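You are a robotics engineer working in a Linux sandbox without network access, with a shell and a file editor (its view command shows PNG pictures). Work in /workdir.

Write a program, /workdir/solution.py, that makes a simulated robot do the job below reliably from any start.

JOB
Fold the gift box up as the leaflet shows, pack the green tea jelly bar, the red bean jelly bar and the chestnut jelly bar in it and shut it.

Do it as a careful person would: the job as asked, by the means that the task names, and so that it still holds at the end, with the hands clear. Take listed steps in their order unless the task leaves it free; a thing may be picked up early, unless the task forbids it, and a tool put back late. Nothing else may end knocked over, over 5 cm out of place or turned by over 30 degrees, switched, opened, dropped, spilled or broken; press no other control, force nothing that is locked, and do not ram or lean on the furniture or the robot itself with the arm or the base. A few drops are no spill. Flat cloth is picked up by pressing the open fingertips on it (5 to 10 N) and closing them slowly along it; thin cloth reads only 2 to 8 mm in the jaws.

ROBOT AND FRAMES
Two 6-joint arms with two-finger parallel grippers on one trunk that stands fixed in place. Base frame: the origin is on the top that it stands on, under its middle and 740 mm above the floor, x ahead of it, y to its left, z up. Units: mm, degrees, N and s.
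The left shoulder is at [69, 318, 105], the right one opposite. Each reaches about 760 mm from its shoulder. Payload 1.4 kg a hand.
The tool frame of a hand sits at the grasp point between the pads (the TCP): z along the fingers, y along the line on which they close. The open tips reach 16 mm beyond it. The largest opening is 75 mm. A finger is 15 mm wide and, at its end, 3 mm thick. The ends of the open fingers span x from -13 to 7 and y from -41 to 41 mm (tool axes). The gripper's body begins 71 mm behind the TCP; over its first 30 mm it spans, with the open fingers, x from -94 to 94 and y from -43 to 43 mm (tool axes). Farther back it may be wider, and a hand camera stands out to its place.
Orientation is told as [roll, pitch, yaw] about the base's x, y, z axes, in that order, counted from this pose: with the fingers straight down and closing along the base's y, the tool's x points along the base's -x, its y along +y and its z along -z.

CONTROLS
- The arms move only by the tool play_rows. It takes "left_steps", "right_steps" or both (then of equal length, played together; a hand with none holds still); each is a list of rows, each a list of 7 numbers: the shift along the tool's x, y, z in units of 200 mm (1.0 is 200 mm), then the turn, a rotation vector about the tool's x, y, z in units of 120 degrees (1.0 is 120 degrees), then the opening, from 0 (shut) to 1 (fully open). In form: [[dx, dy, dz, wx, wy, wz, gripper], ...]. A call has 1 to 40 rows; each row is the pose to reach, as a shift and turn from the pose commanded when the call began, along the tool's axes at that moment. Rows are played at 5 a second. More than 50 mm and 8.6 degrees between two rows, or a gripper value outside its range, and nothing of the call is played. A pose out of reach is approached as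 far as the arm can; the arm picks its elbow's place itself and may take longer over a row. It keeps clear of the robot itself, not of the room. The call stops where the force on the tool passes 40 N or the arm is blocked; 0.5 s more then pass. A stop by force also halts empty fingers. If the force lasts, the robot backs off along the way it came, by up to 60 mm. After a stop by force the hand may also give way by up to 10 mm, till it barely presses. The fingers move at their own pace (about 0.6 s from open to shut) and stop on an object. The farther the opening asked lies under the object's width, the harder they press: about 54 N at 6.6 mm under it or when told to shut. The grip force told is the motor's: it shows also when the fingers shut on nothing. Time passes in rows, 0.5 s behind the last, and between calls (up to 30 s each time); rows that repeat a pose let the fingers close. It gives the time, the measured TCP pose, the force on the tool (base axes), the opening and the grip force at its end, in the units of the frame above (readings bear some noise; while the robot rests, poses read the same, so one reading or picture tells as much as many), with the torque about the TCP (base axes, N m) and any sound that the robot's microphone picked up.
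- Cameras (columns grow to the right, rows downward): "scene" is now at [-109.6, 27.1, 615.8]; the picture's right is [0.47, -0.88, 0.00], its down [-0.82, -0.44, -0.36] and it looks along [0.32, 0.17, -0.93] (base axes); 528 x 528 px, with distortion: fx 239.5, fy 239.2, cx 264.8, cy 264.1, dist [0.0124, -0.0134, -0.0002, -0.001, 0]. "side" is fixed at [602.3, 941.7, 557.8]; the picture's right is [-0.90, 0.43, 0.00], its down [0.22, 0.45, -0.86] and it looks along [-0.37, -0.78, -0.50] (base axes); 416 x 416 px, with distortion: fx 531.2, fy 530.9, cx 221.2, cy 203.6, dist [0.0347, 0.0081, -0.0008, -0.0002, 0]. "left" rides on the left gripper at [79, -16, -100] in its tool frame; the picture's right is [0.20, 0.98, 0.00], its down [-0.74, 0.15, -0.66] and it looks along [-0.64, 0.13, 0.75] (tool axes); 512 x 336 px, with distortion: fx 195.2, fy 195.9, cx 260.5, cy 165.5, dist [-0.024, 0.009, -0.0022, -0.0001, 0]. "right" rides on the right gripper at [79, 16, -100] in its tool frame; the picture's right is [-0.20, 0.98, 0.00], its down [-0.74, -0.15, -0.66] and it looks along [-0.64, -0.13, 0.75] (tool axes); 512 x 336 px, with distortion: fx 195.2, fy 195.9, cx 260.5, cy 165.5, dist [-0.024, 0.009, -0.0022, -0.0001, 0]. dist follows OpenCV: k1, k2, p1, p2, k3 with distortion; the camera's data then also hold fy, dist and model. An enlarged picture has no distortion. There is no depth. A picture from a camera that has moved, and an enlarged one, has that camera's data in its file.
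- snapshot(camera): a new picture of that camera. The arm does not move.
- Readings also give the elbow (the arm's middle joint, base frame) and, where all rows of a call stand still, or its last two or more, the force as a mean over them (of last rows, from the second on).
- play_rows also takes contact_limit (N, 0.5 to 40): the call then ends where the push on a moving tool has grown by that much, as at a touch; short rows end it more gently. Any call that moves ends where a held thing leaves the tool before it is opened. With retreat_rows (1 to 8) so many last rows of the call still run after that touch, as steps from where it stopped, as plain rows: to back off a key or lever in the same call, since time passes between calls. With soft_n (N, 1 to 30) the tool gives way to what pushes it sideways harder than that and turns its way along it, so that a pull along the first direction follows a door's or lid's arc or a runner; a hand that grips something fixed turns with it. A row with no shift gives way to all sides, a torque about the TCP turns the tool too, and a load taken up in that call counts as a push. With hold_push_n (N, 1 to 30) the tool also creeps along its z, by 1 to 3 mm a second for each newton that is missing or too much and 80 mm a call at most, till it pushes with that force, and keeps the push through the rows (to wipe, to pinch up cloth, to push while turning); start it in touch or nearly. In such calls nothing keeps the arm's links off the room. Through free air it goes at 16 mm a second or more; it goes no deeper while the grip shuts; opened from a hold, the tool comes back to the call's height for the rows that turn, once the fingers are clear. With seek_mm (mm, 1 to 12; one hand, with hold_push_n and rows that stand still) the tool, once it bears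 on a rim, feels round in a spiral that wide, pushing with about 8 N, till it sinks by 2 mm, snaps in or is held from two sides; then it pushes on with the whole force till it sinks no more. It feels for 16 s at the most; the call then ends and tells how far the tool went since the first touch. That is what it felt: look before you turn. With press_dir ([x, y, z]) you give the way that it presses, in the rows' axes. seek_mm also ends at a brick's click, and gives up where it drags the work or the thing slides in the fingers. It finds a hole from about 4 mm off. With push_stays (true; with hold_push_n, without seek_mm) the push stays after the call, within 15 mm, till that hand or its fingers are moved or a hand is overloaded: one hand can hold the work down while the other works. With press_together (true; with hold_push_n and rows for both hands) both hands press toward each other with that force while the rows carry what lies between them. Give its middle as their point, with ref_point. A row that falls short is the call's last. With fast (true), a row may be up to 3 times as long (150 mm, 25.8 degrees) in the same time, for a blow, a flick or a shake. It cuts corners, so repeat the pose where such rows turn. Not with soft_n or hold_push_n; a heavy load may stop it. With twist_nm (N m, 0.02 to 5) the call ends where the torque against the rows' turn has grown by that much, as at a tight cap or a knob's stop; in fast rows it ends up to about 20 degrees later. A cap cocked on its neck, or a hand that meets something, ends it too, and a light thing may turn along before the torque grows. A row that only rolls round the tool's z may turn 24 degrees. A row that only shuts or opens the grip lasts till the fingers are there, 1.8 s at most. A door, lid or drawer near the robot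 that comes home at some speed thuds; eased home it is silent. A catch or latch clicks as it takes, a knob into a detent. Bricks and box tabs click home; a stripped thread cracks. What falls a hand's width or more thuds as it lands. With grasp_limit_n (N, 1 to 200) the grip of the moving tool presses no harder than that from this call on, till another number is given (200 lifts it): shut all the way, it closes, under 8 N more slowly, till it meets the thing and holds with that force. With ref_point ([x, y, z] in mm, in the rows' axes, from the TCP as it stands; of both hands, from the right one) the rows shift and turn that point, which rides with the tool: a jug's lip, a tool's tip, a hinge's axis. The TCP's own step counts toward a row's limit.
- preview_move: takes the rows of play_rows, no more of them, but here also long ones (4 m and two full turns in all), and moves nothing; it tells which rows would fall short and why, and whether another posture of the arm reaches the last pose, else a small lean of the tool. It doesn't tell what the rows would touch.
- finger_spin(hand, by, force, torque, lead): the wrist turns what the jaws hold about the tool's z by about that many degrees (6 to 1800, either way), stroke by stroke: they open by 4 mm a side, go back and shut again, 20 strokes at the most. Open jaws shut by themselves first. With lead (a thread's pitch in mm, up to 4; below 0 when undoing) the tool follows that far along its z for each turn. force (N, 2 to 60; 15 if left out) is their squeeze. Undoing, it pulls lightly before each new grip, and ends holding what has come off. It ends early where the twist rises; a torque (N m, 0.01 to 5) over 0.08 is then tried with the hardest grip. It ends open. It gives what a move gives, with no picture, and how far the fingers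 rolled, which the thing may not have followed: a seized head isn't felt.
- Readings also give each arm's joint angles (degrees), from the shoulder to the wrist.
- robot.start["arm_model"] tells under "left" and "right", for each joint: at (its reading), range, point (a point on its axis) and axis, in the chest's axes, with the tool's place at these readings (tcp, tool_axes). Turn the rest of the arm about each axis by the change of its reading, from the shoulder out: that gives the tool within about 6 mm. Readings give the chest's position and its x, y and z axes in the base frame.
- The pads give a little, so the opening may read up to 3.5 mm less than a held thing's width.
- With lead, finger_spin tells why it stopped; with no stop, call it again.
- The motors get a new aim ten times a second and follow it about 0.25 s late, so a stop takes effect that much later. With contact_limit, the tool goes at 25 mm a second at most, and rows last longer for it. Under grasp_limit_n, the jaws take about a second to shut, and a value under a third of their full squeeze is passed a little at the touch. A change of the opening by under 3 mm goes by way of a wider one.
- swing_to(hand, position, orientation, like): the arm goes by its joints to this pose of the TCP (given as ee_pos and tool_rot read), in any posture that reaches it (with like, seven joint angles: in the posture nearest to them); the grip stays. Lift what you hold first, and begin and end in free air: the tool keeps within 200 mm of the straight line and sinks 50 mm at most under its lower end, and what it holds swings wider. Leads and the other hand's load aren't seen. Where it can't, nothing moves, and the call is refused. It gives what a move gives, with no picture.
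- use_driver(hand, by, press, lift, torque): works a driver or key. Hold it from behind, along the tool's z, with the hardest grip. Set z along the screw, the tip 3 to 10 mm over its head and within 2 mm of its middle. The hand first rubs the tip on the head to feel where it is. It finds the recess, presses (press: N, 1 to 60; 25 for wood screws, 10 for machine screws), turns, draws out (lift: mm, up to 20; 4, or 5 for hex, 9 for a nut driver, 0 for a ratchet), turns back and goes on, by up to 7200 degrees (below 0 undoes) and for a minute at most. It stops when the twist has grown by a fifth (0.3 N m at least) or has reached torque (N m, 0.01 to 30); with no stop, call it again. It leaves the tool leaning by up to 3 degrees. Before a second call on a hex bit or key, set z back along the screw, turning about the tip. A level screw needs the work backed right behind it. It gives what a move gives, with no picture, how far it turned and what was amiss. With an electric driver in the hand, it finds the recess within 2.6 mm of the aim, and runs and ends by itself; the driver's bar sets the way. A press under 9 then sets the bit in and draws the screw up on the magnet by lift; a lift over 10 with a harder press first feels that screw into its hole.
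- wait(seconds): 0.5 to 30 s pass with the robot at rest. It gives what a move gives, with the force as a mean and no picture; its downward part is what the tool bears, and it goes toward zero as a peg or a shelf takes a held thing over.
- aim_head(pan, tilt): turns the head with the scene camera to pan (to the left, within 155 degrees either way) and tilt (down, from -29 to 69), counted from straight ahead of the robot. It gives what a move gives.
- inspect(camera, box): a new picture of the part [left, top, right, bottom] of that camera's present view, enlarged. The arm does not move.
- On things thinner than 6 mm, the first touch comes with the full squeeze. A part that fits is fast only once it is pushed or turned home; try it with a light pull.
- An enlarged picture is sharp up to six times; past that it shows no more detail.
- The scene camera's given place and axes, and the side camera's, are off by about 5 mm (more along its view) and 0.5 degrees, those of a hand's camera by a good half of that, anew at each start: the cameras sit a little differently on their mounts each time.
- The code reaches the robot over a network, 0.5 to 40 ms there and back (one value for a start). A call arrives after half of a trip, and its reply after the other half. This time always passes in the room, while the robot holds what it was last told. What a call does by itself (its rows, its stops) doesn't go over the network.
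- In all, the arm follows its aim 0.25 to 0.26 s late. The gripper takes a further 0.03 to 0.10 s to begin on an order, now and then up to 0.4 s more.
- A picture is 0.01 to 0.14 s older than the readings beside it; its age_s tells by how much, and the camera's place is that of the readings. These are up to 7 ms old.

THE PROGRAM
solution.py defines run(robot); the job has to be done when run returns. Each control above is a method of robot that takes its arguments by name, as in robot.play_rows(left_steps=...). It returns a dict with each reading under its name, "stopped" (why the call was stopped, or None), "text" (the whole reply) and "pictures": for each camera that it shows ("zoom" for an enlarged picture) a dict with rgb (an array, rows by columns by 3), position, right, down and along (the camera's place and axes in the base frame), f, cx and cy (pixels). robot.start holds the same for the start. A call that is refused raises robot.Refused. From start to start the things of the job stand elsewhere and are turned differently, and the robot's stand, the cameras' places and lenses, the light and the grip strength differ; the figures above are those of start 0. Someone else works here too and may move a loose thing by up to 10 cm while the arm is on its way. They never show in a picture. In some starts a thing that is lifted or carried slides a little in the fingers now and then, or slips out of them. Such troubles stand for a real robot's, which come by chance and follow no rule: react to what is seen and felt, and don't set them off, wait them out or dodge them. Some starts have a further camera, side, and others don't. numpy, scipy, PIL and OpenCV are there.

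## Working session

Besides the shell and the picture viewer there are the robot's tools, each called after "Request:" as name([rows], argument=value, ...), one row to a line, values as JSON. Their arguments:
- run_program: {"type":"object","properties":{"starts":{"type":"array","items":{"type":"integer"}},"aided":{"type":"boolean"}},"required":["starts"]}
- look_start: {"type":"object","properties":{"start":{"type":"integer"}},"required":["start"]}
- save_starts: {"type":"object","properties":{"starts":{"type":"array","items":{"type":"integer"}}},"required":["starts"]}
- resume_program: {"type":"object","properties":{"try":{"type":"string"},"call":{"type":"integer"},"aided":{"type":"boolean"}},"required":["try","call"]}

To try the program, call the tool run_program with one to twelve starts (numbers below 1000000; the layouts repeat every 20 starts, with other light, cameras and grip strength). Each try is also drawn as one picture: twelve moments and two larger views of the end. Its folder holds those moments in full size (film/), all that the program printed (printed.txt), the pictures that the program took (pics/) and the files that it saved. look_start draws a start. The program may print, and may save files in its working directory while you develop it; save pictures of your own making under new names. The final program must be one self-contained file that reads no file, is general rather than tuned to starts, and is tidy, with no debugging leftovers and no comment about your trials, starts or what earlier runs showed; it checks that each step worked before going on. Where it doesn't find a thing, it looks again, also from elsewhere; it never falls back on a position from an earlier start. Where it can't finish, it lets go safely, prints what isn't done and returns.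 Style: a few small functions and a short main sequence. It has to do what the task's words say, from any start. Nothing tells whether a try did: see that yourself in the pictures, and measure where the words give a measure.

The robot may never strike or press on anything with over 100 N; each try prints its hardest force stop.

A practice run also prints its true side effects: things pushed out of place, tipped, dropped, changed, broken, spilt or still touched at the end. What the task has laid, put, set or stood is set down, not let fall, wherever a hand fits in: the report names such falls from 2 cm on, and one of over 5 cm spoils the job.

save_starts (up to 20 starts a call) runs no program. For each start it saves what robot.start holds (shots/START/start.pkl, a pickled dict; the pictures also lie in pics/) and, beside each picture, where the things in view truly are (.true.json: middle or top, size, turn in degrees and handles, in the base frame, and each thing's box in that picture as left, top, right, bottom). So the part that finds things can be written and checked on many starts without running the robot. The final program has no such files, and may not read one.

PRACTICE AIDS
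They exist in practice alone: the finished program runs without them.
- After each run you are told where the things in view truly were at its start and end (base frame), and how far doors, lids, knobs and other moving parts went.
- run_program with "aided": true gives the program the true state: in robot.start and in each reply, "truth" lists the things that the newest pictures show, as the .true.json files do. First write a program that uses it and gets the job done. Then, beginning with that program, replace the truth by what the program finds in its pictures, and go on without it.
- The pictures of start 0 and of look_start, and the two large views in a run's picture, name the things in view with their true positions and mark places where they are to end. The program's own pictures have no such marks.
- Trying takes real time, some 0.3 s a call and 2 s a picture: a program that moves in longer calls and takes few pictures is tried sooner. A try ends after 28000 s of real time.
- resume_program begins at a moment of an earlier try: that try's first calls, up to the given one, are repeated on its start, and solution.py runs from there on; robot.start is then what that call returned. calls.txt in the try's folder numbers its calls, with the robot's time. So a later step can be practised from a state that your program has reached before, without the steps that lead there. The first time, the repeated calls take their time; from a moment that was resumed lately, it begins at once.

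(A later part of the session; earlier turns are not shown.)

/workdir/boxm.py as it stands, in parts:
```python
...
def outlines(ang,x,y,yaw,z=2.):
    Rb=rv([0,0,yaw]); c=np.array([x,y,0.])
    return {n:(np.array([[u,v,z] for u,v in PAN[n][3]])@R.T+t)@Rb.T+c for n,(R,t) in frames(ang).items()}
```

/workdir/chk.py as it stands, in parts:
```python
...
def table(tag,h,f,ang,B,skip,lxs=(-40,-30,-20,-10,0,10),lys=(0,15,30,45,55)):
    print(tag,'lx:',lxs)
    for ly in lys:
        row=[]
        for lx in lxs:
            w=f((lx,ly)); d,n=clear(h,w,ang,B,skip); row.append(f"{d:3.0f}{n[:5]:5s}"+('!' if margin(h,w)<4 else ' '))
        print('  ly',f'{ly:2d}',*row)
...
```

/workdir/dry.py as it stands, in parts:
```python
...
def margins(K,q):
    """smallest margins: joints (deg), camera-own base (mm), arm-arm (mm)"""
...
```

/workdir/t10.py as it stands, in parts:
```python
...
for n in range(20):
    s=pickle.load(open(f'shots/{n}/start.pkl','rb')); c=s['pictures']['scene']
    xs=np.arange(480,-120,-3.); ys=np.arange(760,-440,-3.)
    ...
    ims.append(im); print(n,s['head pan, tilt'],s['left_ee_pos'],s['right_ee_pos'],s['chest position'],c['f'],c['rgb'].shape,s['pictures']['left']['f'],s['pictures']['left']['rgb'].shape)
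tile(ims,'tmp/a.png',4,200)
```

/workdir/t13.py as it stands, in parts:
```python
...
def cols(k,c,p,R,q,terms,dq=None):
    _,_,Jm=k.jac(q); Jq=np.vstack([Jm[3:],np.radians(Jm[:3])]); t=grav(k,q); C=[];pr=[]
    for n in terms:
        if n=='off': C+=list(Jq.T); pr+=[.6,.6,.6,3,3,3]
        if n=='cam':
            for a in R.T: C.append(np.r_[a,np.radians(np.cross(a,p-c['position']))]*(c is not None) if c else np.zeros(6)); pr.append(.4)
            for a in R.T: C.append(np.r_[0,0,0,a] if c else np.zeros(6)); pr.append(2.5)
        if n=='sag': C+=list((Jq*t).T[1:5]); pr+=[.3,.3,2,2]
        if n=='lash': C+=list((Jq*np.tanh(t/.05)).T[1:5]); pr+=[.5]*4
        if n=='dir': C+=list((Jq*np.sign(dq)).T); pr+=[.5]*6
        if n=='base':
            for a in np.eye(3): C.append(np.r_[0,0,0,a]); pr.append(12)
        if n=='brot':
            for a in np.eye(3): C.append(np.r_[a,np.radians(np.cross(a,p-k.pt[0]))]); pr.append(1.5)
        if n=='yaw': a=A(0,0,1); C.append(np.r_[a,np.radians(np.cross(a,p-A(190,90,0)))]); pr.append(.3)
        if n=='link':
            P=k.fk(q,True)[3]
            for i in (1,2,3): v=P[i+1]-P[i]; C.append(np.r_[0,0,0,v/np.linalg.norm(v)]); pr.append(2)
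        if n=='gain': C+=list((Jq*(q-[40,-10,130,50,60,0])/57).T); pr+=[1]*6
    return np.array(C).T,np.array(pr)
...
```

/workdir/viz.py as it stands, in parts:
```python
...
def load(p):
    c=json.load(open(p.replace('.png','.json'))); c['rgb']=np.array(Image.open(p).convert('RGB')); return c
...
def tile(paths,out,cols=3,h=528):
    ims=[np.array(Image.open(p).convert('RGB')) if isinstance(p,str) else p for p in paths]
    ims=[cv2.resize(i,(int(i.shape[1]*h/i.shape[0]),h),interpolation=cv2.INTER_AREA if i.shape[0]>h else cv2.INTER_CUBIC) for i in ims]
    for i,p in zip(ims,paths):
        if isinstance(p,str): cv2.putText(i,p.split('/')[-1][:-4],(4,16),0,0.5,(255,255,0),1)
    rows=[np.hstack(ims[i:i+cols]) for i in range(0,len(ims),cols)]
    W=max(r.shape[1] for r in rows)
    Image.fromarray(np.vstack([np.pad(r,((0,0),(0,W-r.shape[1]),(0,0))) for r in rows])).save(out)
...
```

```bash
cd /workdir; mkdir -p src; cat > src/a_core.py <<'E'
"""Fold the gift box, pack the three jelly bars and shut the lid.

Lengths are in mm, angles in degrees, forces in N. Poses at the box are given in its own
frame: X toward the lid, Y toward the hand that works, z up from the table.
"""
import re
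from dataclasses import dataclass, field, replace

import cv2
import numpy as np
from scipy.ndimage import gaussian_filter1d
from scipy.spatial.transform import Rotation

LEFT, RIGHT = HANDS = 'left', 'right'
SIDE = {LEFT: 1, RIGHT: -1}
OTHER = {LEFT: RIGHT, RIGHT: LEFT}
JOINTS = [0, 1, 3, 4, 5, 6]
STIFFNESS = np.array([80, 80, 80, 10, 10, 10]) * 1000.0
FINGERTIP = np.array([-3.0, 0, 16])


class Trouble(Exception):
    """A step did not work."""


# ---------------------------------------------------------------- geometry

def vec(*values):
    return np.array(values, float)


def cos_sin(angle):
    return np.cos(np.radians(angle)), np.sin(np.radians(angle))


def turn(vector):
    return Rotation.from_rotvec(np.asarray(vector, float), degrees=True).as_matrix()


def turn_of(matrix):
    return Rotation.from_matrix(matrix).as_rotvec(degrees=True)


def unit(vectors):
    return vectors / (np.linalg.norm(vectors, axis=-1, keepdims=True) + 1e-9)


def wrap(angle):
    return (angle + 180) % 360 - 180


def ramp(at, knots):
    """A function that interpolates its arguments, one for each knot, at the given place."""
    return lambda *values: np.interp(at, knots, values)


@dataclass
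class Way:
    """A waypoint: where a fingertip is, how the tool lies, the opening and the push.

    pad 0 means the point between the tips, +1 and -1 the tip of one finger.
    """
    point: np.ndarray
    axes: np.ndarray
    width: float = 0
    force: np.ndarray = field(default_factory=lambda: np.zeros(3))
    pad: float = 0

    @property
    def tip(self):
        return self.axes @ (FINGERTIP + vec(0, self.pad * self.width / 2, 0))

    def toward(self, other, share):
        def mix(a, b):
            return a + (b - a) * share
        axes = self.axes @ turn(turn_of(self.axes.T @ other.axes) * share)
        return Way(mix(self.point, other.point), axes, mix(self.width, other.width),
                   mix(self.force, other.force), mix(self.pad, other.pad))

    def moved(self, shift=(0, 0, 0)):
        """The same without its push, shifted."""
        return replace(self, point=self.point + shift, force=np.zeros(3))

    def drawn(self, distance):
        return self.moved(-distance * self.axes[:, 2])

    def opened(self, width):
        """The same with the fingers opened about their middle."""
        middle = self.point - self.tip + self.axes @ FINGERTIP
        return Way(middle, self.axes, width)


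class Frame:
    """A place on the table, in which waypoints are given mirrored for the two hands."""

    def __init__(self, x, y, yaw):
        self.x, self.y, self.yaw = x, y, yaw
        self.origin, self.axes = vec(x, y, 0), turn([0, 0, yaw])

    def along(self, hand, x, y, z):
        return self.axes @ vec(x, SIDE[hand] * y, z)

    def at(self, hand, x, y, z):
        return self.origin + self.along(hand, x, y, z)

    def way(self, hand, place, lean=(0, 0), camera=90, width=0, force=(0, 0, 0), pad=0, pitch=0):
        """lean tips the wrist toward X and Y; camera is the bearing of the tool's camera side."""
        side = SIDE[hand]
        axes = (turn([0, -pitch, 0]) @ turn([-side * lean[1], lean[0], 0])
                @ turn([0, 0, side * camera]) @ np.diag([1.0, -1, -1]))
        return Way(self.at(hand, *place), self.axes @ axes, width, self.along(hand, *force), side * pad)


# ---------------------------------------------------------------- arms

class Arm:
    """Kinematics of one arm, with the errors of its joints, its foot and its camera mount."""

    def __init__(self, start, hand):
        model, chest = start['arm_model'][hand], np.array(start['chest position'])
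        self.zero = np.array(model['at'])[JOINTS]
        self.limits = np.array(model['range'])[JOINTS]
        self.joint_axes = unit(np.array(model['axis'])[JOINTS])
        self.joint_points = np.array(model['point'])[JOINTS] + chest
        self.tcp = np.array(model['tcp']) + chest
        self.tool = Rotation.from_matrix(np.array(model['tool_axes']).T).as_matrix()
        self.offsets, self.foot, self.mount = np.zeros(6), np.zeros(3), np.zeros(6)

    def forward(self, joints):
        """TCP, tool axes and Jacobian (shift, then turn, per radian)."""
        axes, shift, lines = np.eye(3), np.zeros(3), []
        steps = turn(self.joint_axes * (joints - self.zero)[:, None])
        for axis, point, step in zip(self.joint_axes, self.joint_points, steps):
            lines.append((axes @ axis, axes @ point + shift))
            axes, shift = axes @ step, shift + axes @ (point - step @ point)
        tcp = axes @ self.tcp + shift
        directions, points = np.array(lines).transpose(1, 0, 2)
        return tcp, axes @ self.tool, np.vstack([np.cross(directions, tcp - points).T, directions.T])

    def inverse(self, tcp, axes, joints):
        for _ in range(60):
            now, now_axes, jacobian = self.forward(joints)
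            error = np.r_[tcp - now, 200 * np.radians(turn_of(axes @ now_axes.T))]
            if np.linalg.norm(error) < 0.05:
                break
            jacobian[3:] *= 200
            step = np.degrees(np.linalg.solve(jacobian.T @ jacobian + 25 * np.eye(6), jacobian.T @ error))
            joints = joints + step * min(1, 20 / np.abs(step).max())
        return joints

    def true_pose(self, joints):
        tcp, axes, _ = self.forward(joints + self.offsets)
        return tcp + self.foot, axes

    def command(self, way, joints):
        """The joint command at which the soft arm rests on the waypoint with its push."""
        joints = self.inverse(way.point - way.tip - self.foot, way.axes, joints)
        torque = self.forward(joints)[2].T @ np.r_[way.force, np.cross(way.tip, way.force)]
        return joints + np.degrees(torque / STIFFNESS) - self.offsets


class Rig:
    """Both arms, moved through waypoints."""

    def __init__(self, robot):
        self.robot, self.reading, self.clicks = robot, dict(robot.start), 0
        self.arms = {hand: Arm(robot.start, hand) for hand in HANDS}
        self.ways = {hand: Way(None, None, self.width(hand)) for hand in HANDS}
        self.commands = {}
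        self.settle()

    def call(self, control, **arguments):
        reply = getattr(self.robot, control)(**arguments)
        self.reading.update(reply)
        self.clicks += sum(line.count('click') for line in reply['text'].splitlines() if 'heard' in line)
        return reply

    def width(self, hand):
        return self.reading[hand + '_gripper_width']

    def read_pose(self, hand):
        axes = Rotation.from_euler('xyz', self.reading[hand + '_tool_rot'], degrees=True).as_matrix()
        return np.array(self.reading[hand + '_ee_pos']), axes @ np.diag([-1.0, 1, -1])

    def joints(self, hand):
        return self.arms[hand].inverse(*self.read_pose(hand), np.array(self.reading[hand + '_joint angles'])[JOINTS])

    def where(self, hand):
        """The waypoint at which the hand truly is."""
        tcp, axes = self.arms[hand].true_pose(self.joints(hand))
        return Way(tcp + axes @ FINGERTIP, axes, self.ways[hand].width)

    def settle(self):
        """Take the measured poses as the commanded ones, as the robot does after a stop."""
        for hand in HANDS:
            self.commands[hand], self.ways[hand] = self.read_pose(hand), self.where(hand)

    def spread(self, paths, step):
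        """Cut the paths into rows of (waypoint, commanded pose), in time with each other."""
        rows = {hand: [] for hand in paths}
        joints = {hand: self.joints(hand) for hand in paths}
        for index in range(max(map(len, paths.values()))):
            legs, count = {}, 1
            for hand, path in paths.items():
                arm, goal = self.arms[hand], path[min(index, len(path) - 1)]
                start, (tcp, axes) = rows[hand][-1] if index else (self.ways[hand], self.commands[hand])
                end, end_axes, _ = arm.forward(arm.command(goal, joints[hand]))
                length = np.linalg.norm(goal.point - start.point) + 2 * np.linalg.norm(goal.force - start.force)
                count = max(count, length / step, abs(goal.width - start.width) / step,
                            np.linalg.norm(end - tcp) / 42, np.linalg.norm(turn_of(axes.T @ end_axes)) / 7.3)
                legs[hand] = start, goal
            for hand, (start, goal) in legs.items():
                for share in np.linspace(0, 1, int(np.ceil(count)) + 1)[1:]:
                    way = start.toward(goal, share)
                    joints[hand] = self.arms[hand].command(way, joints[hand])
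                    rows[hand].append((way, self.arms[hand].forward(joints[hand])[:2]))
        return rows

    def play(self, rows, **options):
        """Play as many of the rows as one call takes; returns how many that were and the reply."""
        steps = {}
        for hand in rows:
            tcp, axes = self.commands[hand]
            steps[hand] = np.array([[*axes.T @ (point - tcp) / 200, *turn_of(axes.T @ tool) / 120, way.width / 75]
                                    for way, (point, tool) in rows[hand][:40]])
        far = np.any([np.linalg.norm(step[:, 3:6], axis=1) > 0.9 for step in steps.values()], axis=0)
        count = far.argmax() if far.any() else len(far)
        reply = self.call('play_rows', **{hand + '_steps': steps[hand][:count].tolist() for hand in rows}, **options)
        for hand in rows:
            self.ways[hand], self.commands[hand] = rows[hand][count - 1]
        return count, reply

    def move(self, paths, step=40, rest=0, **options):
        """Move through the waypoints of one or both hands, by so many mm a row, then rest."""
        rows = {hand: some + some[-1:] * rest for hand, some in self.spread(paths, step).items()}
        while any(rows.values()):
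            count, reply = self.play(rows, **options)
            if reply['stopped'] or 'out of reach' in reply['text']:
                self.settle()
                raise Trouble(reply['stopped'] or 'a pose was out of reach')
            rows = {hand: some[count:] for hand, some in rows.items()}

    def go(self, hand, *ways, **options):
        self.move({hand: ways}, **options)
E
cat > src/b_card.py <<'E'


# ---------------------------------------------------------------- the card and how it is seen

def card_panels():
    """For each panel of the flat card: its parent, a point on its crease, the crease's axis, its outline."""
    def both(half):
        return half + [(x, -y) for x, y in reversed(half)]

    panels = {
        'floor': (None, (0, 0), (0, 0), both([(56, 95.5), (-56, 95.5)])),
        'front': ('floor', (-56, 0), (0, 1), both([(-56, 93), (-107.5, 93), (-107.5, 10.5), (-100, 7.5), (-97, 1)])),
        'back': ('floor', (56, 0), (0, -1), both([(56, 93), (107.5, 93)])),
        'lid': ('back', (107.5, 0), (0, -1), both([(107.5, 88), (216, 88)])),
        'tuck': ('lid', (216, 0), (0, -1), both([(216, 83), (241, 83), (252, 80), (260, 72), (263, 61)])),
    }
    ear = [(58, 93), (58, 141), (62, 144.5), (90.5, 144.5), (104, 120), (106, 93)]
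    wing = [(109.5, 88), (110.5, 94), (114, 101), (121, 109), (131, 117), (143, 124.5), (155, 131), (196, 131), (212, 88)]
    for hand, side in SIDE.items():
        for name, parent, outline in (
                ('front ear', 'front', [(-x, y) for x, y in ear]), ('back ear', 'back', ear), ('wing', 'lid', wing),
                ('side', 'floor', [(56.5, 95.5), (56.5, 147), (-56.5, 147), (-56.5, 95.5)]),
                ('rim', f'{hand} side', [(54, 147), (53.7, 152), (-53.7, 152), (-54, 147)]),
                ('lining', f'{hand} rim', [(53.7, 152), (51, 202), (-51, 202), (-53.7, 152)])):
            outline = [(x, side * y) for x, y in outline]
            panels[f'{hand} {name}'] = parent, (0, outline[0][1]), (side, 0), outline
    return panels


def card_tables():
    """A map of the flat card (two pixels to the mm) and points along its panels' outlines."""
    chart, samples = np.full((1200, 1200), 255, np.uint8), []
    for index, (*_, outline) in enumerate(PANELS.values()):
        corners = np.array(outline, float)
        cv2.fillPoly(chart, [np.int32(corners * 2 + 600)], index)
        for a, b in zip(corners, np.roll(corners, -1, axis=0)):
            count = int(np.linalg.norm(b - a) / 4)
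            samples += [(index, *a + (b - a) * (k + 0.5) / count, 1, *unit(b - a), 0) for k in range(count)]
    samples = np.array(samples)
    return chart, samples[:, 0].astype(int), samples[:, 1:4], samples[:, 4:]


PANELS = card_panels()
CHART, EDGE_PANEL, EDGE_POINT, EDGE_DIRECTION = card_tables()


def fold(angles):
    """Turn and shift of every panel of the card folded by these angles."""
    placed = {None: (np.eye(3), np.zeros(3))}
    creases = turn([vec(*axis, 0) * angles.get(name, 0) for name, (_, _, axis, _) in PANELS.items()])
    for (name, (parent, point, _, _)), crease in zip(PANELS.items(), creases):
        (axes, shift), point = placed[parent], vec(*point, 1)
        placed[name] = axes @ crease, shift + axes @ (point - crease @ point)
    return [np.array([placed[name][k] for name in PANELS]) for k in (0, 1)]


def first_panel(eye, points, turns, shifts):
    """The first panel on the line of sight through each point, or -1."""
    eyes = np.einsum('kji,kj->ki', turns, eye - shifts)[:, None]
    rays = np.einsum('kji,nj->kni', turns, points - eye)
    depth = (1 - eyes[..., 2]) / (rays[..., 2] + 1e-9)
    spot = np.clip((eyes + depth[..., None] * rays) * 2 + 600.5, 0, 1199).astype(int)
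    hit = (CHART[spot[..., 1], spot[..., 0]] == np.arange(len(turns))[:, None]) & (depth > 0)
    return np.where(hit.any(axis=0), np.where(hit, depth, np.inf).argmin(axis=0), -1)


def edges_in_sight(eye, angles):
    """The edges that show from the eye: panel, flat point, flat point just outside, whether it is an outline."""
    turns, shifts = fold(angles)
    axes = turns[EDGE_PANEL]
    points = np.einsum('nij,nj->ni', axes, EDGE_POINT) + shifts[EDGE_PANEL]
    across = unit(np.cross(points - eye, np.einsum('nij,nj->ni', axes, EDGE_DIRECTION)))
    one, two = (first_panel(eye, points + gap * across, turns, shifts) for gap in (2.5, -2.5))
    beyond = np.where(one == EDGE_PANEL, two, one)
    across = np.einsum('nji,nj->ni', axes, across * np.where(one == EDGE_PANEL, -1, 1)[:, None])
    facing = turns[:, :, 2] * np.sign(((eye - shifts) * turns[:, :, 2]).sum(axis=1))[:, None]
    bent = (facing[EDGE_PANEL] * facing[beyond]).sum(axis=1) < 0.8
    seen = ((one == EDGE_PANEL) != (two == EDGE_PANEL)) & ((beyond < 0) | bent)
    flat = EDGE_POINT + np.sign(across) * vec(0, 0, 1) * (beyond < 0)[:, None]
    return EDGE_PANEL[seen], flat[seen], (flat + across)[seen], beyond[seen] < 0


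class View:
    """A picture with its camera; tone holds how card-like (not wood-like) and how bright each pixel is."""

    def __init__(self, picture):
        self.picture, self.rgb = picture, picture['rgb']
        self.eye = np.array(picture['position'], float)
        self.axes = Rotation.from_matrix(np.array([picture[k] for k in ('right', 'down', 'along')]).T).as_matrix()
        red, green, blue = cv2.split(np.log(self.rgb.astype(np.float32) + 12))
        self.tone = cv2.merge([(green + blue) / 2 - red, (red + green + blue) / 3])

    def correct(self, change, pivot, shift):
        self.eye, self.axes = pivot + change @ (self.eye - pivot) + shift, change @ self.axes
        return self

    def pixels(self, points):
        local = (points - self.eye) @ self.axes
        x, y = (local[..., k] / np.maximum(local[..., 2], 0.45 * np.linalg.norm(local, axis=-1)) for k in (0, 1))
        k1, k2, p1, p2, k3 = self.picture.get('dist', [0] * 5)
        r = x * x + y * y
        scale = 1 + r * (k1 + r * (k2 + r * k3))
        x, y = x * scale + 2 * p1 * x * y + p2 * (r + 2 * x * x), y * scale + 2 * p2 * x * y + p1 * (r + 2 * y * y)
        f = self.picture['f']
        return np.stack([f * x + self.picture['cx'], self.picture.get('fy', f) * y + self.picture['cy']], axis=-1)

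    def inside(self, pixels):
        return ((pixels > 4) & (pixels < vec(*self.rgb.shape[1::-1]) - 5)).all(axis=-1)


def sample(image, pixels):
    return cv2.remap(image, pixels.astype(np.float32), None, cv2.INTER_LINEAR, borderMode=cv2.BORDER_REPLICATE)


def edge_strength(change, outline):
    """How much a change of tone across an edge, from inside to outside, looks like the card's (0 to 1)."""
    power = (np.maximum(-change[..., 0], 0) * outline / 0.06) ** 2 + (change[..., 1] / 0.3) ** 2
    return power / (1 + power)


class CardFit:
    """The card's model laid on a view.

    Its state is a turn about the pivot, a shift, and the angles of the loose creases.
    """

    def __init__(self, view, frame, angles, pivot, spread, loose=None):
        self.view, self.frame, self.pivot, self.given, self.loose = view, frame, pivot, angles, loose or {}
        self.spread = vec(*spread, *self.loose.values())
        self.state = np.zeros(len(self.spread))
        self.information, self.quality = None, 0

    def angles(self, state):
        return {**self.given, **{name: self.given.get(name, 0) + change for name, change in zip(self.loose, state[6:])}}

    def to_world(self, points, states):
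        points = points @ self.frame.axes.T + self.frame.origin - self.pivot
        return points @ np.swapaxes(turn(states[..., :3]), -1, -2) + self.pivot + states[..., None, 3:6]

    def edges(self, state):
        eye = self.pivot + (self.view.eye - self.pivot - state[3:6]) @ turn(state[:3])
        return edges_in_sight((eye - self.frame.origin) @ self.frame.axes, self.angles(state))

    def project(self, panels, flat, state, poses=None):
        turns, shifts = fold(self.angles(state))
        points = np.einsum('nij,nj->ni', turns[panels], flat) + shifts[panels]
        return self.view.pixels(self.to_world(points, state if poses is None else poses))

    def scores(self, tone, gap, state, poses, every=1):
        """The summed edge strength with the card in each of these poses."""
        panels, flat, outer, outline = (part[::every] for part in self.edges(state))
        normal = gap * unit(self.project(panels, outer, state) - self.project(panels, flat, state))
        pixels = self.project(panels, flat, state, poses)
        strength = edge_strength(sample(tone, pixels + normal) - sample(tone, pixels - normal), outline)
        return (strength * self.view.inside(pixels)).sum(axis=-1)

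    def search(self, count):
        """Find the pose roughly, among random ones and then among ever nearer neighbours of the best."""
        random, tone = np.random.default_rng(0), cv2.GaussianBlur(self.view.tone, (0, 0), 2.5)
        poses = self.state[:6] + random.normal(size=(count, 6)) * self.spread[:6] * 0.8
        for shrink in 0.3 * 0.65 ** np.arange(7):
            scores = np.concatenate([self.scores(tone, 3.5, self.state, part, 2)
                                     for part in np.array_split(poses, len(poses) // 2000 + 1)])
            best = poses[np.argsort(-scores)[:20]]
            scatter = np.minimum(self.spread[:6], vec(8, 8, 8, 25, 25, 25)) * shrink
            poses = np.vstack([best, best[random.integers(20, size=300)] + random.normal(size=(300, 6)) * scatter])
        self.state[:6] = best[0]
        return self

    def refine(self):
        """Pull the model's edges onto the strongest edges near them."""
        tone = cv2.GaussianBlur(self.view.tone, (0, 0), 0.7)
        for reach in (6, 5, 4, 3, 3, 2.5):
            panels, flat, outer, outline = self.edges(self.state)
            pixels = self.project(panels, flat, self.state)
            normal = unit(self.project(panels, outer, self.state) - pixels)
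            steps = np.arange(-reach - 2, reach + 2.1, 0.25)
            profile = sample(tone, pixels[:, None] + steps[:, None] * normal[:, None])
            slope = gaussian_filter1d(profile, 3, axis=1, order=1)[:, 8:-8]
            strength = edge_strength(14 * slope, outline[:, None])
            peak, inside = strength.argmax(axis=1), self.view.inside(pixels)
            found = strength.max(axis=1) * inside * (peak > 0) * (peak < strength.shape[1] - 1)
            target = pixels + steps[8 + peak, None] * normal

            def miss(state):
                return ((self.project(panels, flat, state) - target) * normal).sum(axis=1)

            before = miss(self.state)
            jacobian = np.stack([(miss(self.state + nudge / 100) - before) * 100 for nudge in np.eye(len(self.state))], 1)
            for _ in range(3):
                error = miss(self.state)
                weight = found / (1 + (5 * error / reach) ** 2)
                self.information = jacobian.T @ (weight[:, None] * jacobian) + np.diag(self.spread ** -2)
                pull = jacobian.T @ (weight * error) + self.state / self.spread ** 2
                self.state = self.state - np.linalg.solve(self.information, pull)
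        self.quality = ((found > 0.15) & (np.abs(error) < 1.5)).sum() / max(inside.sum(), 60)
        return self

    def found_frame(self):
        origin, ahead = self.to_world(vec((0, 0, 0), (1, 0, 0)), self.state)
        return Frame(*origin[:2], np.degrees(np.arctan2(*(ahead - origin)[1::-1])))
E
cat > mk.sh <<'E'
#!/bin/sh
cd /workdir; cat src/*.py > sol.py
E
chmod +x mk.sh; ./mk.sh; cat > t15.py <<'E'
import pickle,glob,time; from sol import *
from multiprocessing import Pool
np.set_printoptions(precision=2,suppress=True,linewidth=220)
def one(f):
    st,t,D,T=pickle.load(open(f,'rb')); B=Frame(*t['centre'][:2],t['yaw']+90); out=[]
    z=View(D[1][1]); t0=time.time()
    F=CardFit(z,Frame(190,40,180),{},vec(190,40,0),(.01,.01,22,50,110,.01)).search(30000); B1=F.found_frame()
    F=CardFit(z,B1,{},B1.origin,(.7,.7,5,20,20,7)).refine(); B2=F.found_frame(); print(f,z.rgb.shape,(B.x,B.y,B.yaw),vec(B1.x,B1.y,B1.yaw%360),vec(B2.x,B2.y,B2.yaw%360),F.state,F.quality,np.sqrt(np.diag(np.linalg.inv(F.information))),time.time()-t0)
    for d in D:
        if d[0] in HANDS:
            h,c,q,qc,_=d; p,R,_=Arm(st,h).forward(q); F=CardFit(View(c),B,{},p,(3,3,3,8,8,8)).search(1500).refine()
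            out.append((h,{k:v for k,v in c.items() if k!='rgb'},(p,R,q),np.r_[-F.state[:3],-F.state[3:]@turn(F.state[:3])],F.information,F.quality,0))
    print(vec(*[o[5] for o in out]))
    return f,st,t,T,out
if __name__=='__main__':
    pickle.dump(Pool(2).map(one,sorted(glob.glob('runs/060_start*/cal.pkl'))),open('fit60.pkl','wb'))
E
time python3 t15.py; python3 t13.py off,cam,base,v off,cam,base,sag
```

```text
runs/060_start1/cal.pkl (528, 528, 3) (209.0, 67.0, 179.0) [212.44  64.19 178.82] [212.21  64.71 178.91] [-0.16  0.15  0.09 -0.23  0.52 -0.35] 0.9281767955801105 [0.12 0.13 0.05 0.15 0.15 0.32] 1.5470218658447266
[0.96 0.96 0.85 0.55 0.99 0.69 0.87 0.48 0.83 0.72 0.77 0.74 0.81 0.76 0.97 0.49 0.69 0.69 0.94 0.96]
runs/060_start9/cal.pkl (528, 528, 3) (174.0, 103.0, 152.0) [171.75 109.93 151.96] [168.84 107.62 151.84] [ 0.39 -0.01 -0.12 -2.91 -2.31  8.51] 0.8756906077348067 [0.13 0.13 0.05 0.14 0.15 0.34] 1.2743544578552246
[0.95 0.64 1.   0.55 0.99 0.56 0.91 0.77 0.92 0.66 0.8  0.75 0.93 0.76 0.99 0.59 0.89 0.65 0.95 0.63]
runs/060_start2/cal.pkl (528, 528, 3) (185.0, 75.0, 202.0) [182.85  82.47 202.47] [181.95  82.25 202.53] [ 0.15  0.19  0.05 -0.9  -0.23  2.02] 0.9585635359116023 [0.12 0.13 0.05 0.15 0.14 0.31] 1.3553719520568848
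[0.9  0.95 0.91 0.9  1.   0.89 0.86 0.85 0.8  0.82 0.88 0.83 0.82 0.8  0.97 0.88 0.74 0.79 0.9  0.96]
runs/060_start5/cal.pkl (528, 528, 3) (185.0, 85.0, 176.0) [178.83  90.56 176.81] [175.81  88.74 177.  ] [-0.05  0.21  0.19 -3.02 -1.82  9.4 ] 0.8812154696132597 [0.16 0.15 0.06 0.13 0.18 0.34] 1.28493332862854
[0.97 1.   0.94 0.95 0.98 0.57 0.86 0.73 0.89 0.59 0.76 0.65 0.75 0.73 0.99 0.49 0.77 0.68 0.95 1.  ]
['off', 'cam', 'base', 'v']
   start1 l [-0.66 -0.23  0.48 -2.19  0.6  -1.34] [-0.1   0.18  0.12 -7.69 -0.85  3.63] [-10.19  -4.8    0.47] z [2.19 1.34 6.37]
   start1 r [ 2.31 -2.14 -0.04  5.79  3.71  0.56] [ 0.42 -1.64 -0.31  4.38  4.52 -6.01] [ 24.11  13.41 -16.45] z [ 8.14 -5.53  5.84]
   start2 l [ 0.16 -0.09  0.6  -0.86  0.87 -0.08] [-0.03 -0.18 -0.03 -4.18  1.26  2.43] [-1.65 -0.75  0.5 ] z [0.94 1.42 5.02]
   start2 r [-0.68 -0.55  0.07  2.26 -0.24 -0.92] [-0.5  -0.28  0.01  1.96 -0.37 -1.93] [ 5.28  2.26 -5.44] z [3.83 3.16 6.38]
   start5 l [ 0.05 -0.28 -0.41 -3.4   0.72  0.2 ] [-0.11  0.3  -0.06 -8.03  2.02  4.24] [-16.3  -1.6  -1.9] z [2.13 1.67 6.33]
   start5 r [ 1.46 -0.77  3.12 -2.82  2.22  2.29] [ 0.05  0.22  0.05 -4.9  -0.27 -1.43] [6.22 2.58 5.44] z [1.85 5.33 5.28]
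   start9 l [-0.69 -0.57  0.39 -1.02 -0.9  -1.05] [-0.4   0.23 -0.02 -0.4   0.52 -1.66] [-5.66 -0.06 -2.25] z [1.25 0.84 4.62]
   start9 r [ 1.9   0.71  2.36 -5.87  0.27  1.05] [ 1.31 -0.88 -0.17  0.06  3.81  3.07] [-7.39 -1.46  8.94] z [-2.94  1.35  1.31]
   rms [1.07 1.09 1.34 2.67 2.35 2.45]
['off', 'cam', 'base', 'sag']
   rms [0.91 1.3  1.34 2.83 2.2  2.44]
real	0m12.138s
user	0m21.829s
sys	0m1.384s
```

```bash
cd /workdir; cat > dv.py <<'E'
"""dev: draw fits"""
import numpy as np, cv2
from sol import *
def draw(F,k=1.5,text=''):
    im=cv2.resize(F.view.rgb,None,fx=k,fy=k,interpolation=cv2.INTER_CUBIC); p,f,o,ol=F.edges(F.state); px=F.project(p,f,F.state)
    for (x,y),s in zip(px*k+(k-1)/2,ol):
        if abs(x)<3000 and abs(y)<3000: cv2.circle(im,(int(x*8),int(y*8)),8,(255,0,255) if s else (0,90,255),-1,cv2.LINE_AA,3)
    cv2.putText(im,f'{text} q{F.quality:.2f}',(4,16),0,.55,(255,255,0),1); return im
E
cat > t16.py <<'E'
import pickle; from dv import *; from viz import tile
st,t,D,T=pickle.load(open('runs/060_start9/cal.pkl','rb')); B=Frame(*t['centre'][:2],t['yaw']+90); ims=[]
for d in [d for d in D if d[0]=='right'][:4]:
    h,c,q,qc,_=d; p,R,_=Arm(st,h).forward(q); F=CardFit(View(c),B,{},p,(3,3,3,8,8,8)).search(1500).refine(); ims.append(draw(F,1))
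    x=F.view.tone; ims.append(np.uint8(np.clip(np.repeat((x[...,:1]+.6)*400,3,2),0,255)))
tile(ims,'tmp/a.png',4,260)
E
python3 t16.py
```

```text
(no output)
```

View /workdir/tmp/a.png

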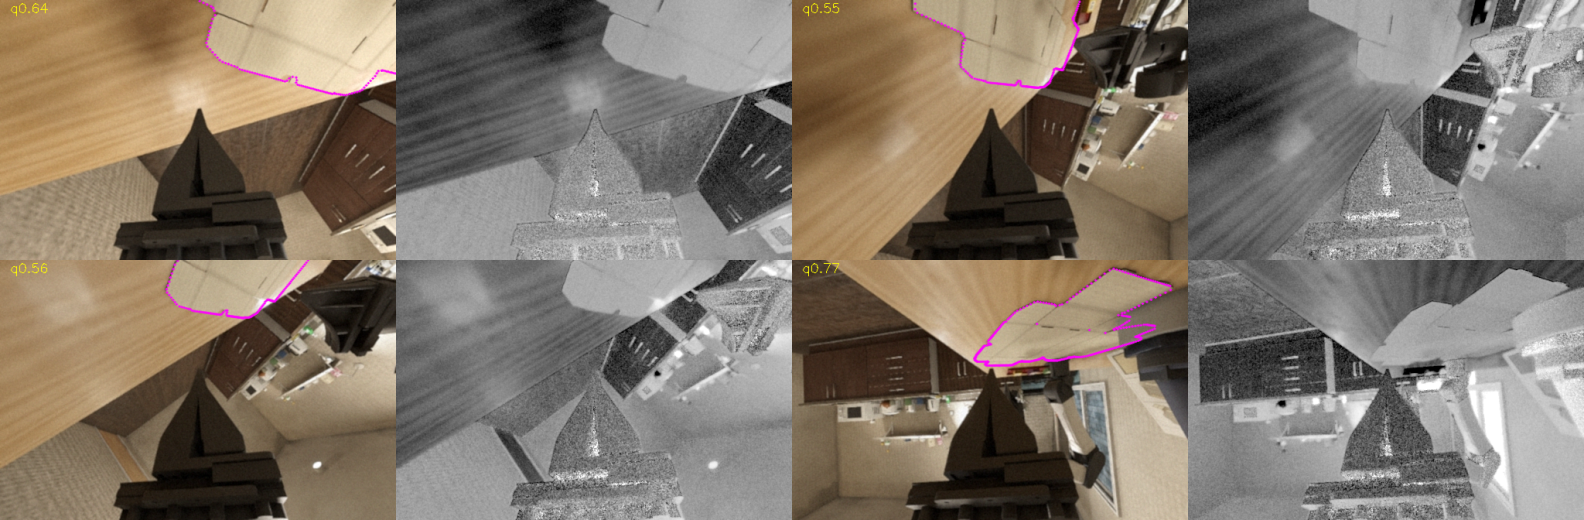

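```bash
cd /workdir; python3 - <<'E'
s=open('src/b_card.py').read()
s=s.replace('''    def __init__(self, picture):
        self.picture, self.rgb''','''    def __init__(self, picture, shading=1):
        self.picture, self.rgb''')
s=s.replace("(red + green + blue) / 3])","shading * (red + green + blue) / 3])")
open('src/b_card.py','w').write(s)
E
./mk.sh; sed -i 's/CardFit(View(c),B/CardFit(View(c,0),B/' t15.py t16.py; python3 t15.py | grep -v runs;  python3 t13.py off,cam,base,v off,cam,base,sag
```

```text
[0.91 0.97 0.93 0.92 1.   0.9  0.86 0.84 0.79 0.78 0.8  0.82 0.81 0.77 0.97 0.86 0.73 0.73 0.9  0.96]
[0.96 1.   0.95 0.92 0.98 0.87 0.86 0.69 0.88 0.54 0.7  0.6  0.73 0.66 0.99 0.74 0.79 0.62 0.96 0.99]
[0.94 0.96 0.86 0.82 0.98 0.63 0.87 0.56 0.84 0.68 0.75 0.74 0.8  0.71 0.97 0.36 0.67 0.63 0.94 0.96]
[0.96 0.68 1.   0.56 0.99 0.53 0.89 0.72 0.87 0.66 0.77 0.74 0.89 0.71 0.99 0.58 0.87 0.58 0.96 0.78]
['off', 'cam', 'base', 'v']
   start1 l [-0.66 -0.27  0.53 -2.21  0.61 -1.34] [-0.1   0.19  0.12 -7.77 -0.87  3.59] [-10.11  -4.9    0.55] z [2.25 1.39 6.38]
   start1 r [ 1.12 -1.85  3.95  1.    2.1  -0.38] [-0.12 -0.27 -0.17  0.26  2.78 -6.36] [22.32 10.89  0.57] z [4.88 1.38 4.89]
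   start2 l [ 0.16 -0.1   0.61 -0.85  0.88 -0.09] [-0.04 -0.17 -0.03 -4.21  1.24  2.39] [-1.66 -0.84  0.5 ] z [0.97 1.41 5.03]
   start2 r [-0.6  -0.52  0.1   2.22 -0.28 -0.85] [-0.49 -0.32  0.02  1.97 -0.38 -1.81] [ 5.72  1.99 -5.3 ] z [3.61 3.11 6.13]
   start5 l [ 0.08 -0.22 -0.42 -3.42  0.7   0.23] [-0.13  0.28 -0.05 -7.89  1.93  4.23] [-16.09  -1.34  -1.84] z [1.94 1.66 6.2 ]
   start5 r [ 0.2  -0.21  0.46 -0.9   2.45  1.33] [-0.39 -0.48  0.08 -2.73 -1.41  2.32] [-3.39  3.1  -2.02] z [1.75 2.78 5.98]
   start9 l [-0.67 -0.57  0.35 -0.98 -0.9  -1.04] [-0.4   0.22 -0.01 -0.33  0.49 -1.67] [-5.63  0.03 -2.48] z [1.17 0.74 4.55]
   start9 r [ 1.56 -0.25  2.75 -5.49  0.52  0.61] [ 0.96 -0.95 -0.14  0.44  3.06  1.2 ] [-6.79  3.1   6.65] z [0.43 2.03 3.76]
   rms [0.9  0.91 0.78 2.02 2.11 2.38]
['off', 'cam', 'base', 'sag']
   rms [0.83 1.05 0.76 2.05 1.98 2.32]
```

```bash
cd /workdir; python3 - <<'E'
s=open('src/b_card.py').read()
s=s.replace('''    seen = ((one == EDGE_PANEL) != (two == EDGE_PANEL)) & ((beyond < 0) | bent)
''','''    steep = unit(eye - points)[:, 2] > 0.38
    seen = ((one == EDGE_PANEL) != (two == EDGE_PANEL)) & ((beyond < 0) | bent) & steep
''')
open('src/b_card.py','w').write(s)
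E
./mk.sh; python3 t15.py | grep -v runs;  python3 t13.py off,cam,base,v off,cam,base,sag
```

```text
[0.91 0.97 0.93 0.9  1.   0.99 0.57 0.95 0.8  0.85 0.8  0.81 0.95 0.98 0.68 0.87 0.84 0.94 0.9  0.96]
[0.96 1.   0.95 0.87 0.98 0.92 0.63 0.88 0.88 0.72 0.7  0.67 0.89 0.92 0.67 0.63 0.85 0.71 0.96 0.99]
[0.94 0.96 0.86 0.57 0.98 0.91 0.63 0.88 0.84 0.79 0.75 0.77 0.88 0.91 0.62 0.78 0.88 0.81 0.94 0.96]
[0.96 0.68 1.   0.46 0.99 0.92 0.8  0.89 0.87 0.66 0.77 0.83 0.95 0.96 0.8  0.35 0.82 0.76 0.96 0.78]
['off', 'cam', 'base', 'v']
   start1 l [-0.77 -0.26  0.15 -1.86  0.7  -1.43] [-0.08  0.19  0.14 -7.51 -0.99  3.37] [-10.86  -5.47  -1.3 ] z [1.93 0.38 6.06]
   start1 r [ 1.37 -0.97 -0.77  4.24  2.2   0.15] [ 0.25  0.24 -0.25 -0.23  3.52 -4.24] [ 15.97   3.32 -12.86] z [ 5.1  -0.13  6.11]
   start2 l [ 0.22 -0.18  0.59 -0.84  0.99 -0.11] [ 0.07 -0.16 -0.04 -4.23  1.52  1.97] [-1.95 -0.82 -0.26] z [0.68 0.74 4.85]
   start2 r [-1.16 -0.56  0.19  2.3  -0.21 -1.27] [-0.36 -0.17 -0.03  1.48  0.34 -2.89] [ 4.09  4.66 -5.35] z [3.55 2.3  5.96]
   start5 l [ 0.03 -0.19 -0.67 -3.15  0.69  0.19] [-0.13  0.22 -0.05 -7.67  1.89  4.33] [-16.23  -1.56  -2.9 ] z [1.74 1.15 5.9 ]
   start5 r [ 0.16 -0.42 -0.28  0.08  2.9   1.34] [-0.28 -0.6   0.06 -1.72 -0.86  2.07] [-4.38  4.73 -4.61] z [4.08 2.5  7.94]
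   start9 l [-0.7  -0.48  0.4  -1.04 -0.95 -1.03] [-0.46  0.19 -0.01 -0.29  0.4  -1.46] [-5.43 -0.06 -1.83] z [1.24 1.09 4.59]
   start9 r [ 3.34 -0.24 -0.91 -2.31  0.81  2.37] [ 1.05 -0.09 -0.15 -1.56  2.79  2.21] [-4.19 -4.95 -6.32] z [3.17 1.08 5.6 ]
   rms [0.95 0.94 0.57 1.76 2.4  1.87]
['off', 'cam', 'base', 'sag']
   rms [1.   0.88 0.57 1.84 2.52 1.89]
```

```bash
cd /workdir; cat > t16.py <<'E'
import pickle; from dv import *; from viz import tile
np.set_printoptions(precision=1,suppress=True,linewidth=220)
ims=[]
for n,ids in ((9,(1,3,9,15)),(1,(3,6,14,15))):
  st,t,D,T=pickle.load(open(f'runs/060_start{n}/cal.pkl','rb')); B=Frame(*t['centre'][:2],t['yaw']+90); D=[d for d in D if d[0] in HANDS]
  for i in ids:
    h,c,q,qc,_=D[i]; p,R,_=Arm(st,h).forward(q); F=CardFit(View(c,0),B,{},p,(3,3,3,8,8,8)).search(1500); x=F.state.copy(); F.refine(); ims.append(draw(F,1)); print(h,x,F.state,np.sqrt(np.diag(np.linalg.inv(F.information))))
tile(ims,'tmp/a.png',4,260)
E
python3 t16.py
```

```text
right [  1.4  -1.4  -0.6  -4.4 -15.5 -10.6] [  1.1  -0.2   0.7  -2.8 -16.3   4. ] [1.1 1.9 0.1 3.4 1.9 3.2]
right [  4.4  -5.   -5.5 -13.8 -15.1  -1.2] [  4.5  -2.4  -5.1 -10.5 -14.5  -4.5] [0.4 1.  0.3 1.8 1.2 2.7]
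right [ -2.6   0.9  -2.3   6.7 -14.   -6.5] [ -3.    0.6  -1.1   8.2 -15.6   0.4] [0.4 0.3 0.2 0.7 0.8 1. ]
right [-3.9  3.9 -4.6 -5.2 12.1 -1.5] [-0.9  3.9 -1.4  1.9 -4.6  2.5] [1.8 1.2 2.  3.9 6.  3.8]
right [ 6.  -1.3 -0.6 -2.8 -4.2 -0.8] [ 7.4 -0.8  0.4 -1.5 -7.3  2. ] [0.3 0.5 0.3 0.8 0.7 0.9]
left [ 1.4  5.8  0.5 12.6 -6.8 -7.9] [ 0.9  1.2  1.  -0.5  5.7 -6.8] [1.7 2.4 1.6 5.2 6.4 5.5]
left [-1.1  0.6 -1.7  0.7  9.1 -7.4] [-0.5  2.8 -0.5  1.1  9.2 -2.5] [1.1 1.4 1.4 2.5 1.3 3.7]
right [ 5.  -1.9 -3.  -2.6  1.3  0.9] [ 2.6 -1.5 -1.7 -2.   2.3  3.4] [0.6 0.5 0.8 1.4 0.9 0.8]
```

View /workdir/tmp/a.png

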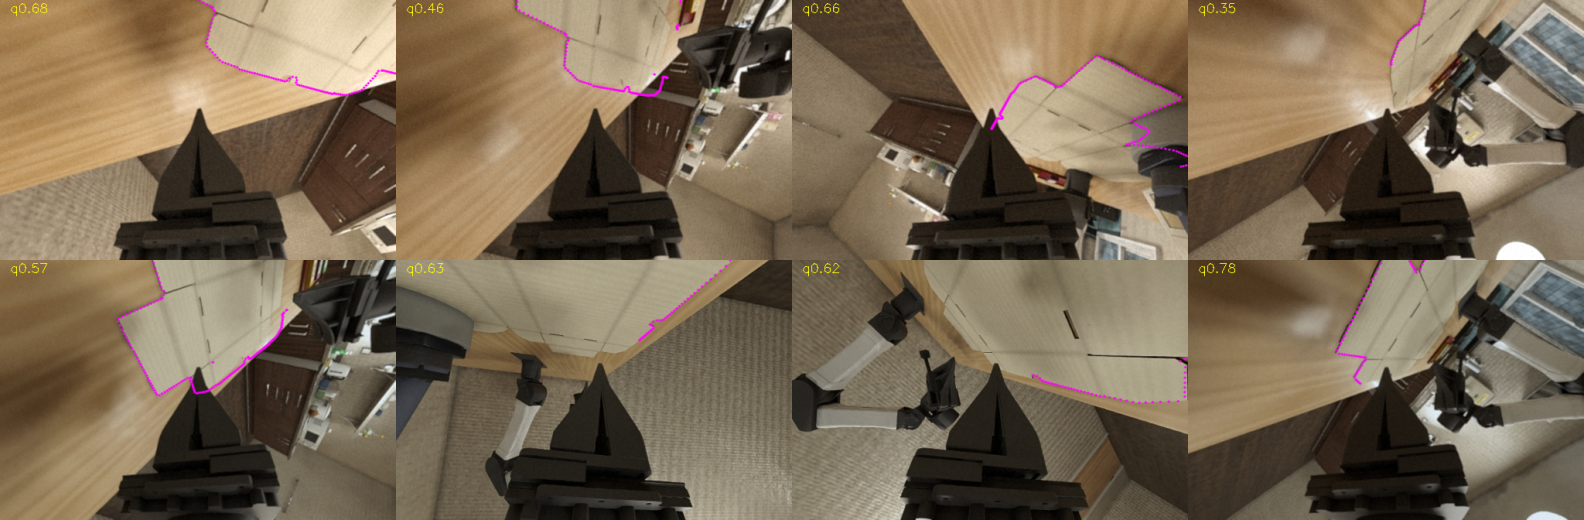

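```bash
cd /workdir; cat > t17.py <<'E'
import pickle,itertools; from sol import *; import dry; from kin import Kin
np.set_printoptions(precision=2,suppress=True,linewidth=220)
st=pickle.load(open('shots/3/start.pkl','rb')); A={h:Arm(st,h) for h in HANDS}; K={h:Kin(st,h) for h in HANDS}; q0={h:np.array(st[h+'_joint angles'])[JOINTS] for h in HANDS}
MO={}
for h in HANDS:
    v=View(st['pictures'][h]); p,R,_=A[h].forward(q0[h]); MO[h]=(R.T@(v.eye-p),R.T@v.axes,v)
PRI=np.r_[.6,.6,.6,3,3,3,12,12,12,.4,.4,.4,3,3,3]
def rows(h,q,cam=True):
    p,R,J=A[h].forward(q); M=np.zeros((6,15)); M[:3,:6]=J[3:]; M[3:,:6]=np.radians(J[:3]); M[3:,6:9]=np.eye(3)
    if cam: M[:3,9:12]=R; M[3:,9:12]=np.radians(np.cross(R.T,-R@MO[h][0])).T; M[3:,12:]=R
    return M
def info(h,q,B):
    p,R,_=A[h].forward(q); v=MO[h][2]; v.eye,v.axes=p+R@MO[h][0],R@MO[h][1]; F=CardFit(v,B,{},p,(3,3,3,8,8,8)); pa,f,o,_=F.edges(F.state)
    px=F.project(pa,f,F.state); n=unit(F.project(pa,o,F.state)-px); W=F.to_world(f,F.state)
    ok=v.inside(px)&~((px[:,1]>135)&(abs(px[:,0]-260)<(px[:,1]-120)*.7))&(np.linalg.norm(W[:,:2],axis=1)>70)&(W[:,0]>0)&(W[:,0]<320)
    J=np.stack([((F.project(pa,f,e/100)-px)*n).sum(1)*100 for e in np.eye(6)],1)[ok]; H=.4*J.T@J+np.eye(6)*1e-4
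    return ok.sum(),np.linalg.inv(np.linalg.inv(H)+np.diag([.15]*3+[.6]*3)**2)
Bs=[Frame(174,103,152),Frame(209,67,179),Frame(185,130,200)]; C=Frame(230,60,0); cand=[]
for P in itertools.product((-40,10,60),(-20,40,100),(80,120),(-35,-15,10),(0,25,45),(35,65,100,140,180)):
    I=[]
    for h in HANDS:
        w=C.way(h,P[:3],P[3:5],P[5]); q=A[h].command(w,vec(40,0,110,50,60,0)); o=OTHER[h]
        m=dry.margins(K,{h:q,o:q0[o]})
        if min(m.values())<14 or np.linalg.norm(A[h].forward(q)[0]+w.tip-w.point)>1: break
        x=[info(h,q,B) for B in Bs]
        if min(n for n,_ in x)<95: break
        M=rows(h,q); I+=[M.T@H@M for _,H in x]
    else: cand.append((P,np.array(I)))
print(len(cand)); Wk=Frame(262,-10,0); T=[]
for h in HANDS:
    t=[rows(h,A[h].command(Wk.way(h,P[:3],*P[3:]),vec(40,0,110,50,60,0)),0)[3:] for P in ((-57,60,22,(0,25),90),(0,188,7,(0,54),180),(-10,93,11,(-24,2),180),(58,135,14,(-6,50),182),(40,90,90,(-3,65),90),(60,15,190,(0,38),90))]
    T+=[np.vstack(t)]*3
T=np.array(T); H=np.array([np.diag(PRI**-2.)]*6)
def cost(H): return np.sqrt(np.einsum('aij,ajk,aik->',T,np.linalg.inv(H),T)/T[...,0].size)
for k in range(8):
    P,I=min(cand,key=lambda c:cost(H+c[1])); H=H+I; print(P,cost(H)); cand=[c for c in cand if c[0]!=P]
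E
time python3 t17.py
```

```text
0Traceback (most recent call last):
  File "/workdir/t17.py", line 36, in <module>
    P,I=min(cand,key=lambda c:cost(H+c[1])); H=H+I; print(P,cost(H)); cand=[c for c in cand if c[0]!=P]
        ~~~^^^^^^^^^^^^^^^^^^^^^^^^^^^^^^^^
ValueError: min() iterable argument is empty

real	0m2.013s
user	0m2.148s
sys	0m0.048s
```

```bash
cd /workdir; python3 - <<'E'
s=open('t17.py').read()
s=s[:s.index("Bs=[")]
exec(s)
C=Frame(230,60,0)
for P in ((10,40,80,-15,25,100),(10,40,120,10,0,180)):
  for h in HANDS:
    w=C.way(h,P[:3],P[3:5],P[5]); q=A[h].command(w,vec(40,0,110,50,60,0)); o=OTHER[h]
    print(q,dry.margins(K,{h:q,o:q0[o]}),np.linalg.norm(A[h].forward(q)[0]+w.tip-w.point),info(h,q,Frame(174,103,152))[0])
print(A['left'].limits)
E
```

```text
[ 49.07 -20.92 131.24  40.89  85.16 -29.7 ] {'lJ3': np.float64(87.51706651869875), 'lelbow': np.float64(67.51706651869875), 'lcam': np.float64(59.22040565320765), 'lpole': np.float64(223.84016568075367), 'rJ4': np.float64(11.0), 'relbow': np.float64(183.6), 'rcam': np.float64(80.86833713470043), 'rpole': np.float64(349.6117598457234), 'arms05': np.float64(320.55217523841975)} 0.019055813588032818 108
[ 63.62   1.85 112.47  36.61  92.24 -16.95] {'rJ4': np.float64(102.78339463881687), 'relbow': np.float64(105.0532285466816), 'rcam': np.float64(134.05097617614368), 'rpole': np.float64(143.13218610151057), 'lJ4': np.float64(16.599999999999994), 'lelbow': np.float64(178.4), 'lcam': np.float64(86.93675607922543), 'lpole': np.float64(349.83449665764783), 'arms50': np.float64(205.8200450148633)} 0.040902749088869525 47
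[38.47 13.05 89.89 84.92 83.8  38.03] {'lJ4': np.float64(6.154623908619186), 'lelbow': np.float64(150.22792194620263), 'lcam': np.float64(119.84213673616026), 'lpole': np.float64(121.96361156816297), 'rJ4': np.float64(11.0), 'relbow': np.float64(183.6), 'rcam': np.float64(80.86833713470043), 'rpole': np.float64(349.6117598457234), 'arms41': np.float64(277.55347981096276)} 9.229908952251826e-05 145
[51.77 33.7  60.62 91.92 82.16 51.35] {'rJ4': np.float64(-7.836200314326788), 'relbow': np.float64(208.7607874008771), 'rcam': np.float64(144.6939220768311), 'rpole': np.float64(106.32336048081604), 'lJ4': np.float64(16.599999999999994), 'lelbow': np.float64(178.4), 'lcam': np.float64(86.93675607922543), 'lpole': np.float64(349.83449665764783), 'arms54': np.float64(159.1899795328148)} 0.0002778371748408394 134
[[-148.  173.]
 [ -88.  118.]
 [   2.  175.]
 [ -88.   88.]
 [   2.  178.]
 [-118.  118.]]
```

```bash
cd /workdir; sed -i 's/if min(m.values())<14/if min(v for k,v in m.items() if k[0]==h[0])<14/; s/for n,_ in x)<95/for n,_ in x)<75/' t17.py; time python3 t17.py
```

```text
284
(-40, 40, 80, 10, 25, 180) 3.4336490452460273
(-40, 100, 80, -35, 25, 35) 2.131238852034159
(10, 40, 80, 10, 0, 35) 1.2752333485362384
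(-40, 100, 120, -35, 45, 180) 1.0019834172568352
(10, -20, 80, -35, 0, 140) 0.8341978734577495
(10, 100, 80, 10, 45, 180) 0.7329386384198807
(60, -20, 120, -35, 45, 35) 0.6565891867761459
(10, 100, 80, 10, 0, 35) 0.616915198603864
real	0m23.894s
user	0m24.036s
sys	0m0.040s
```

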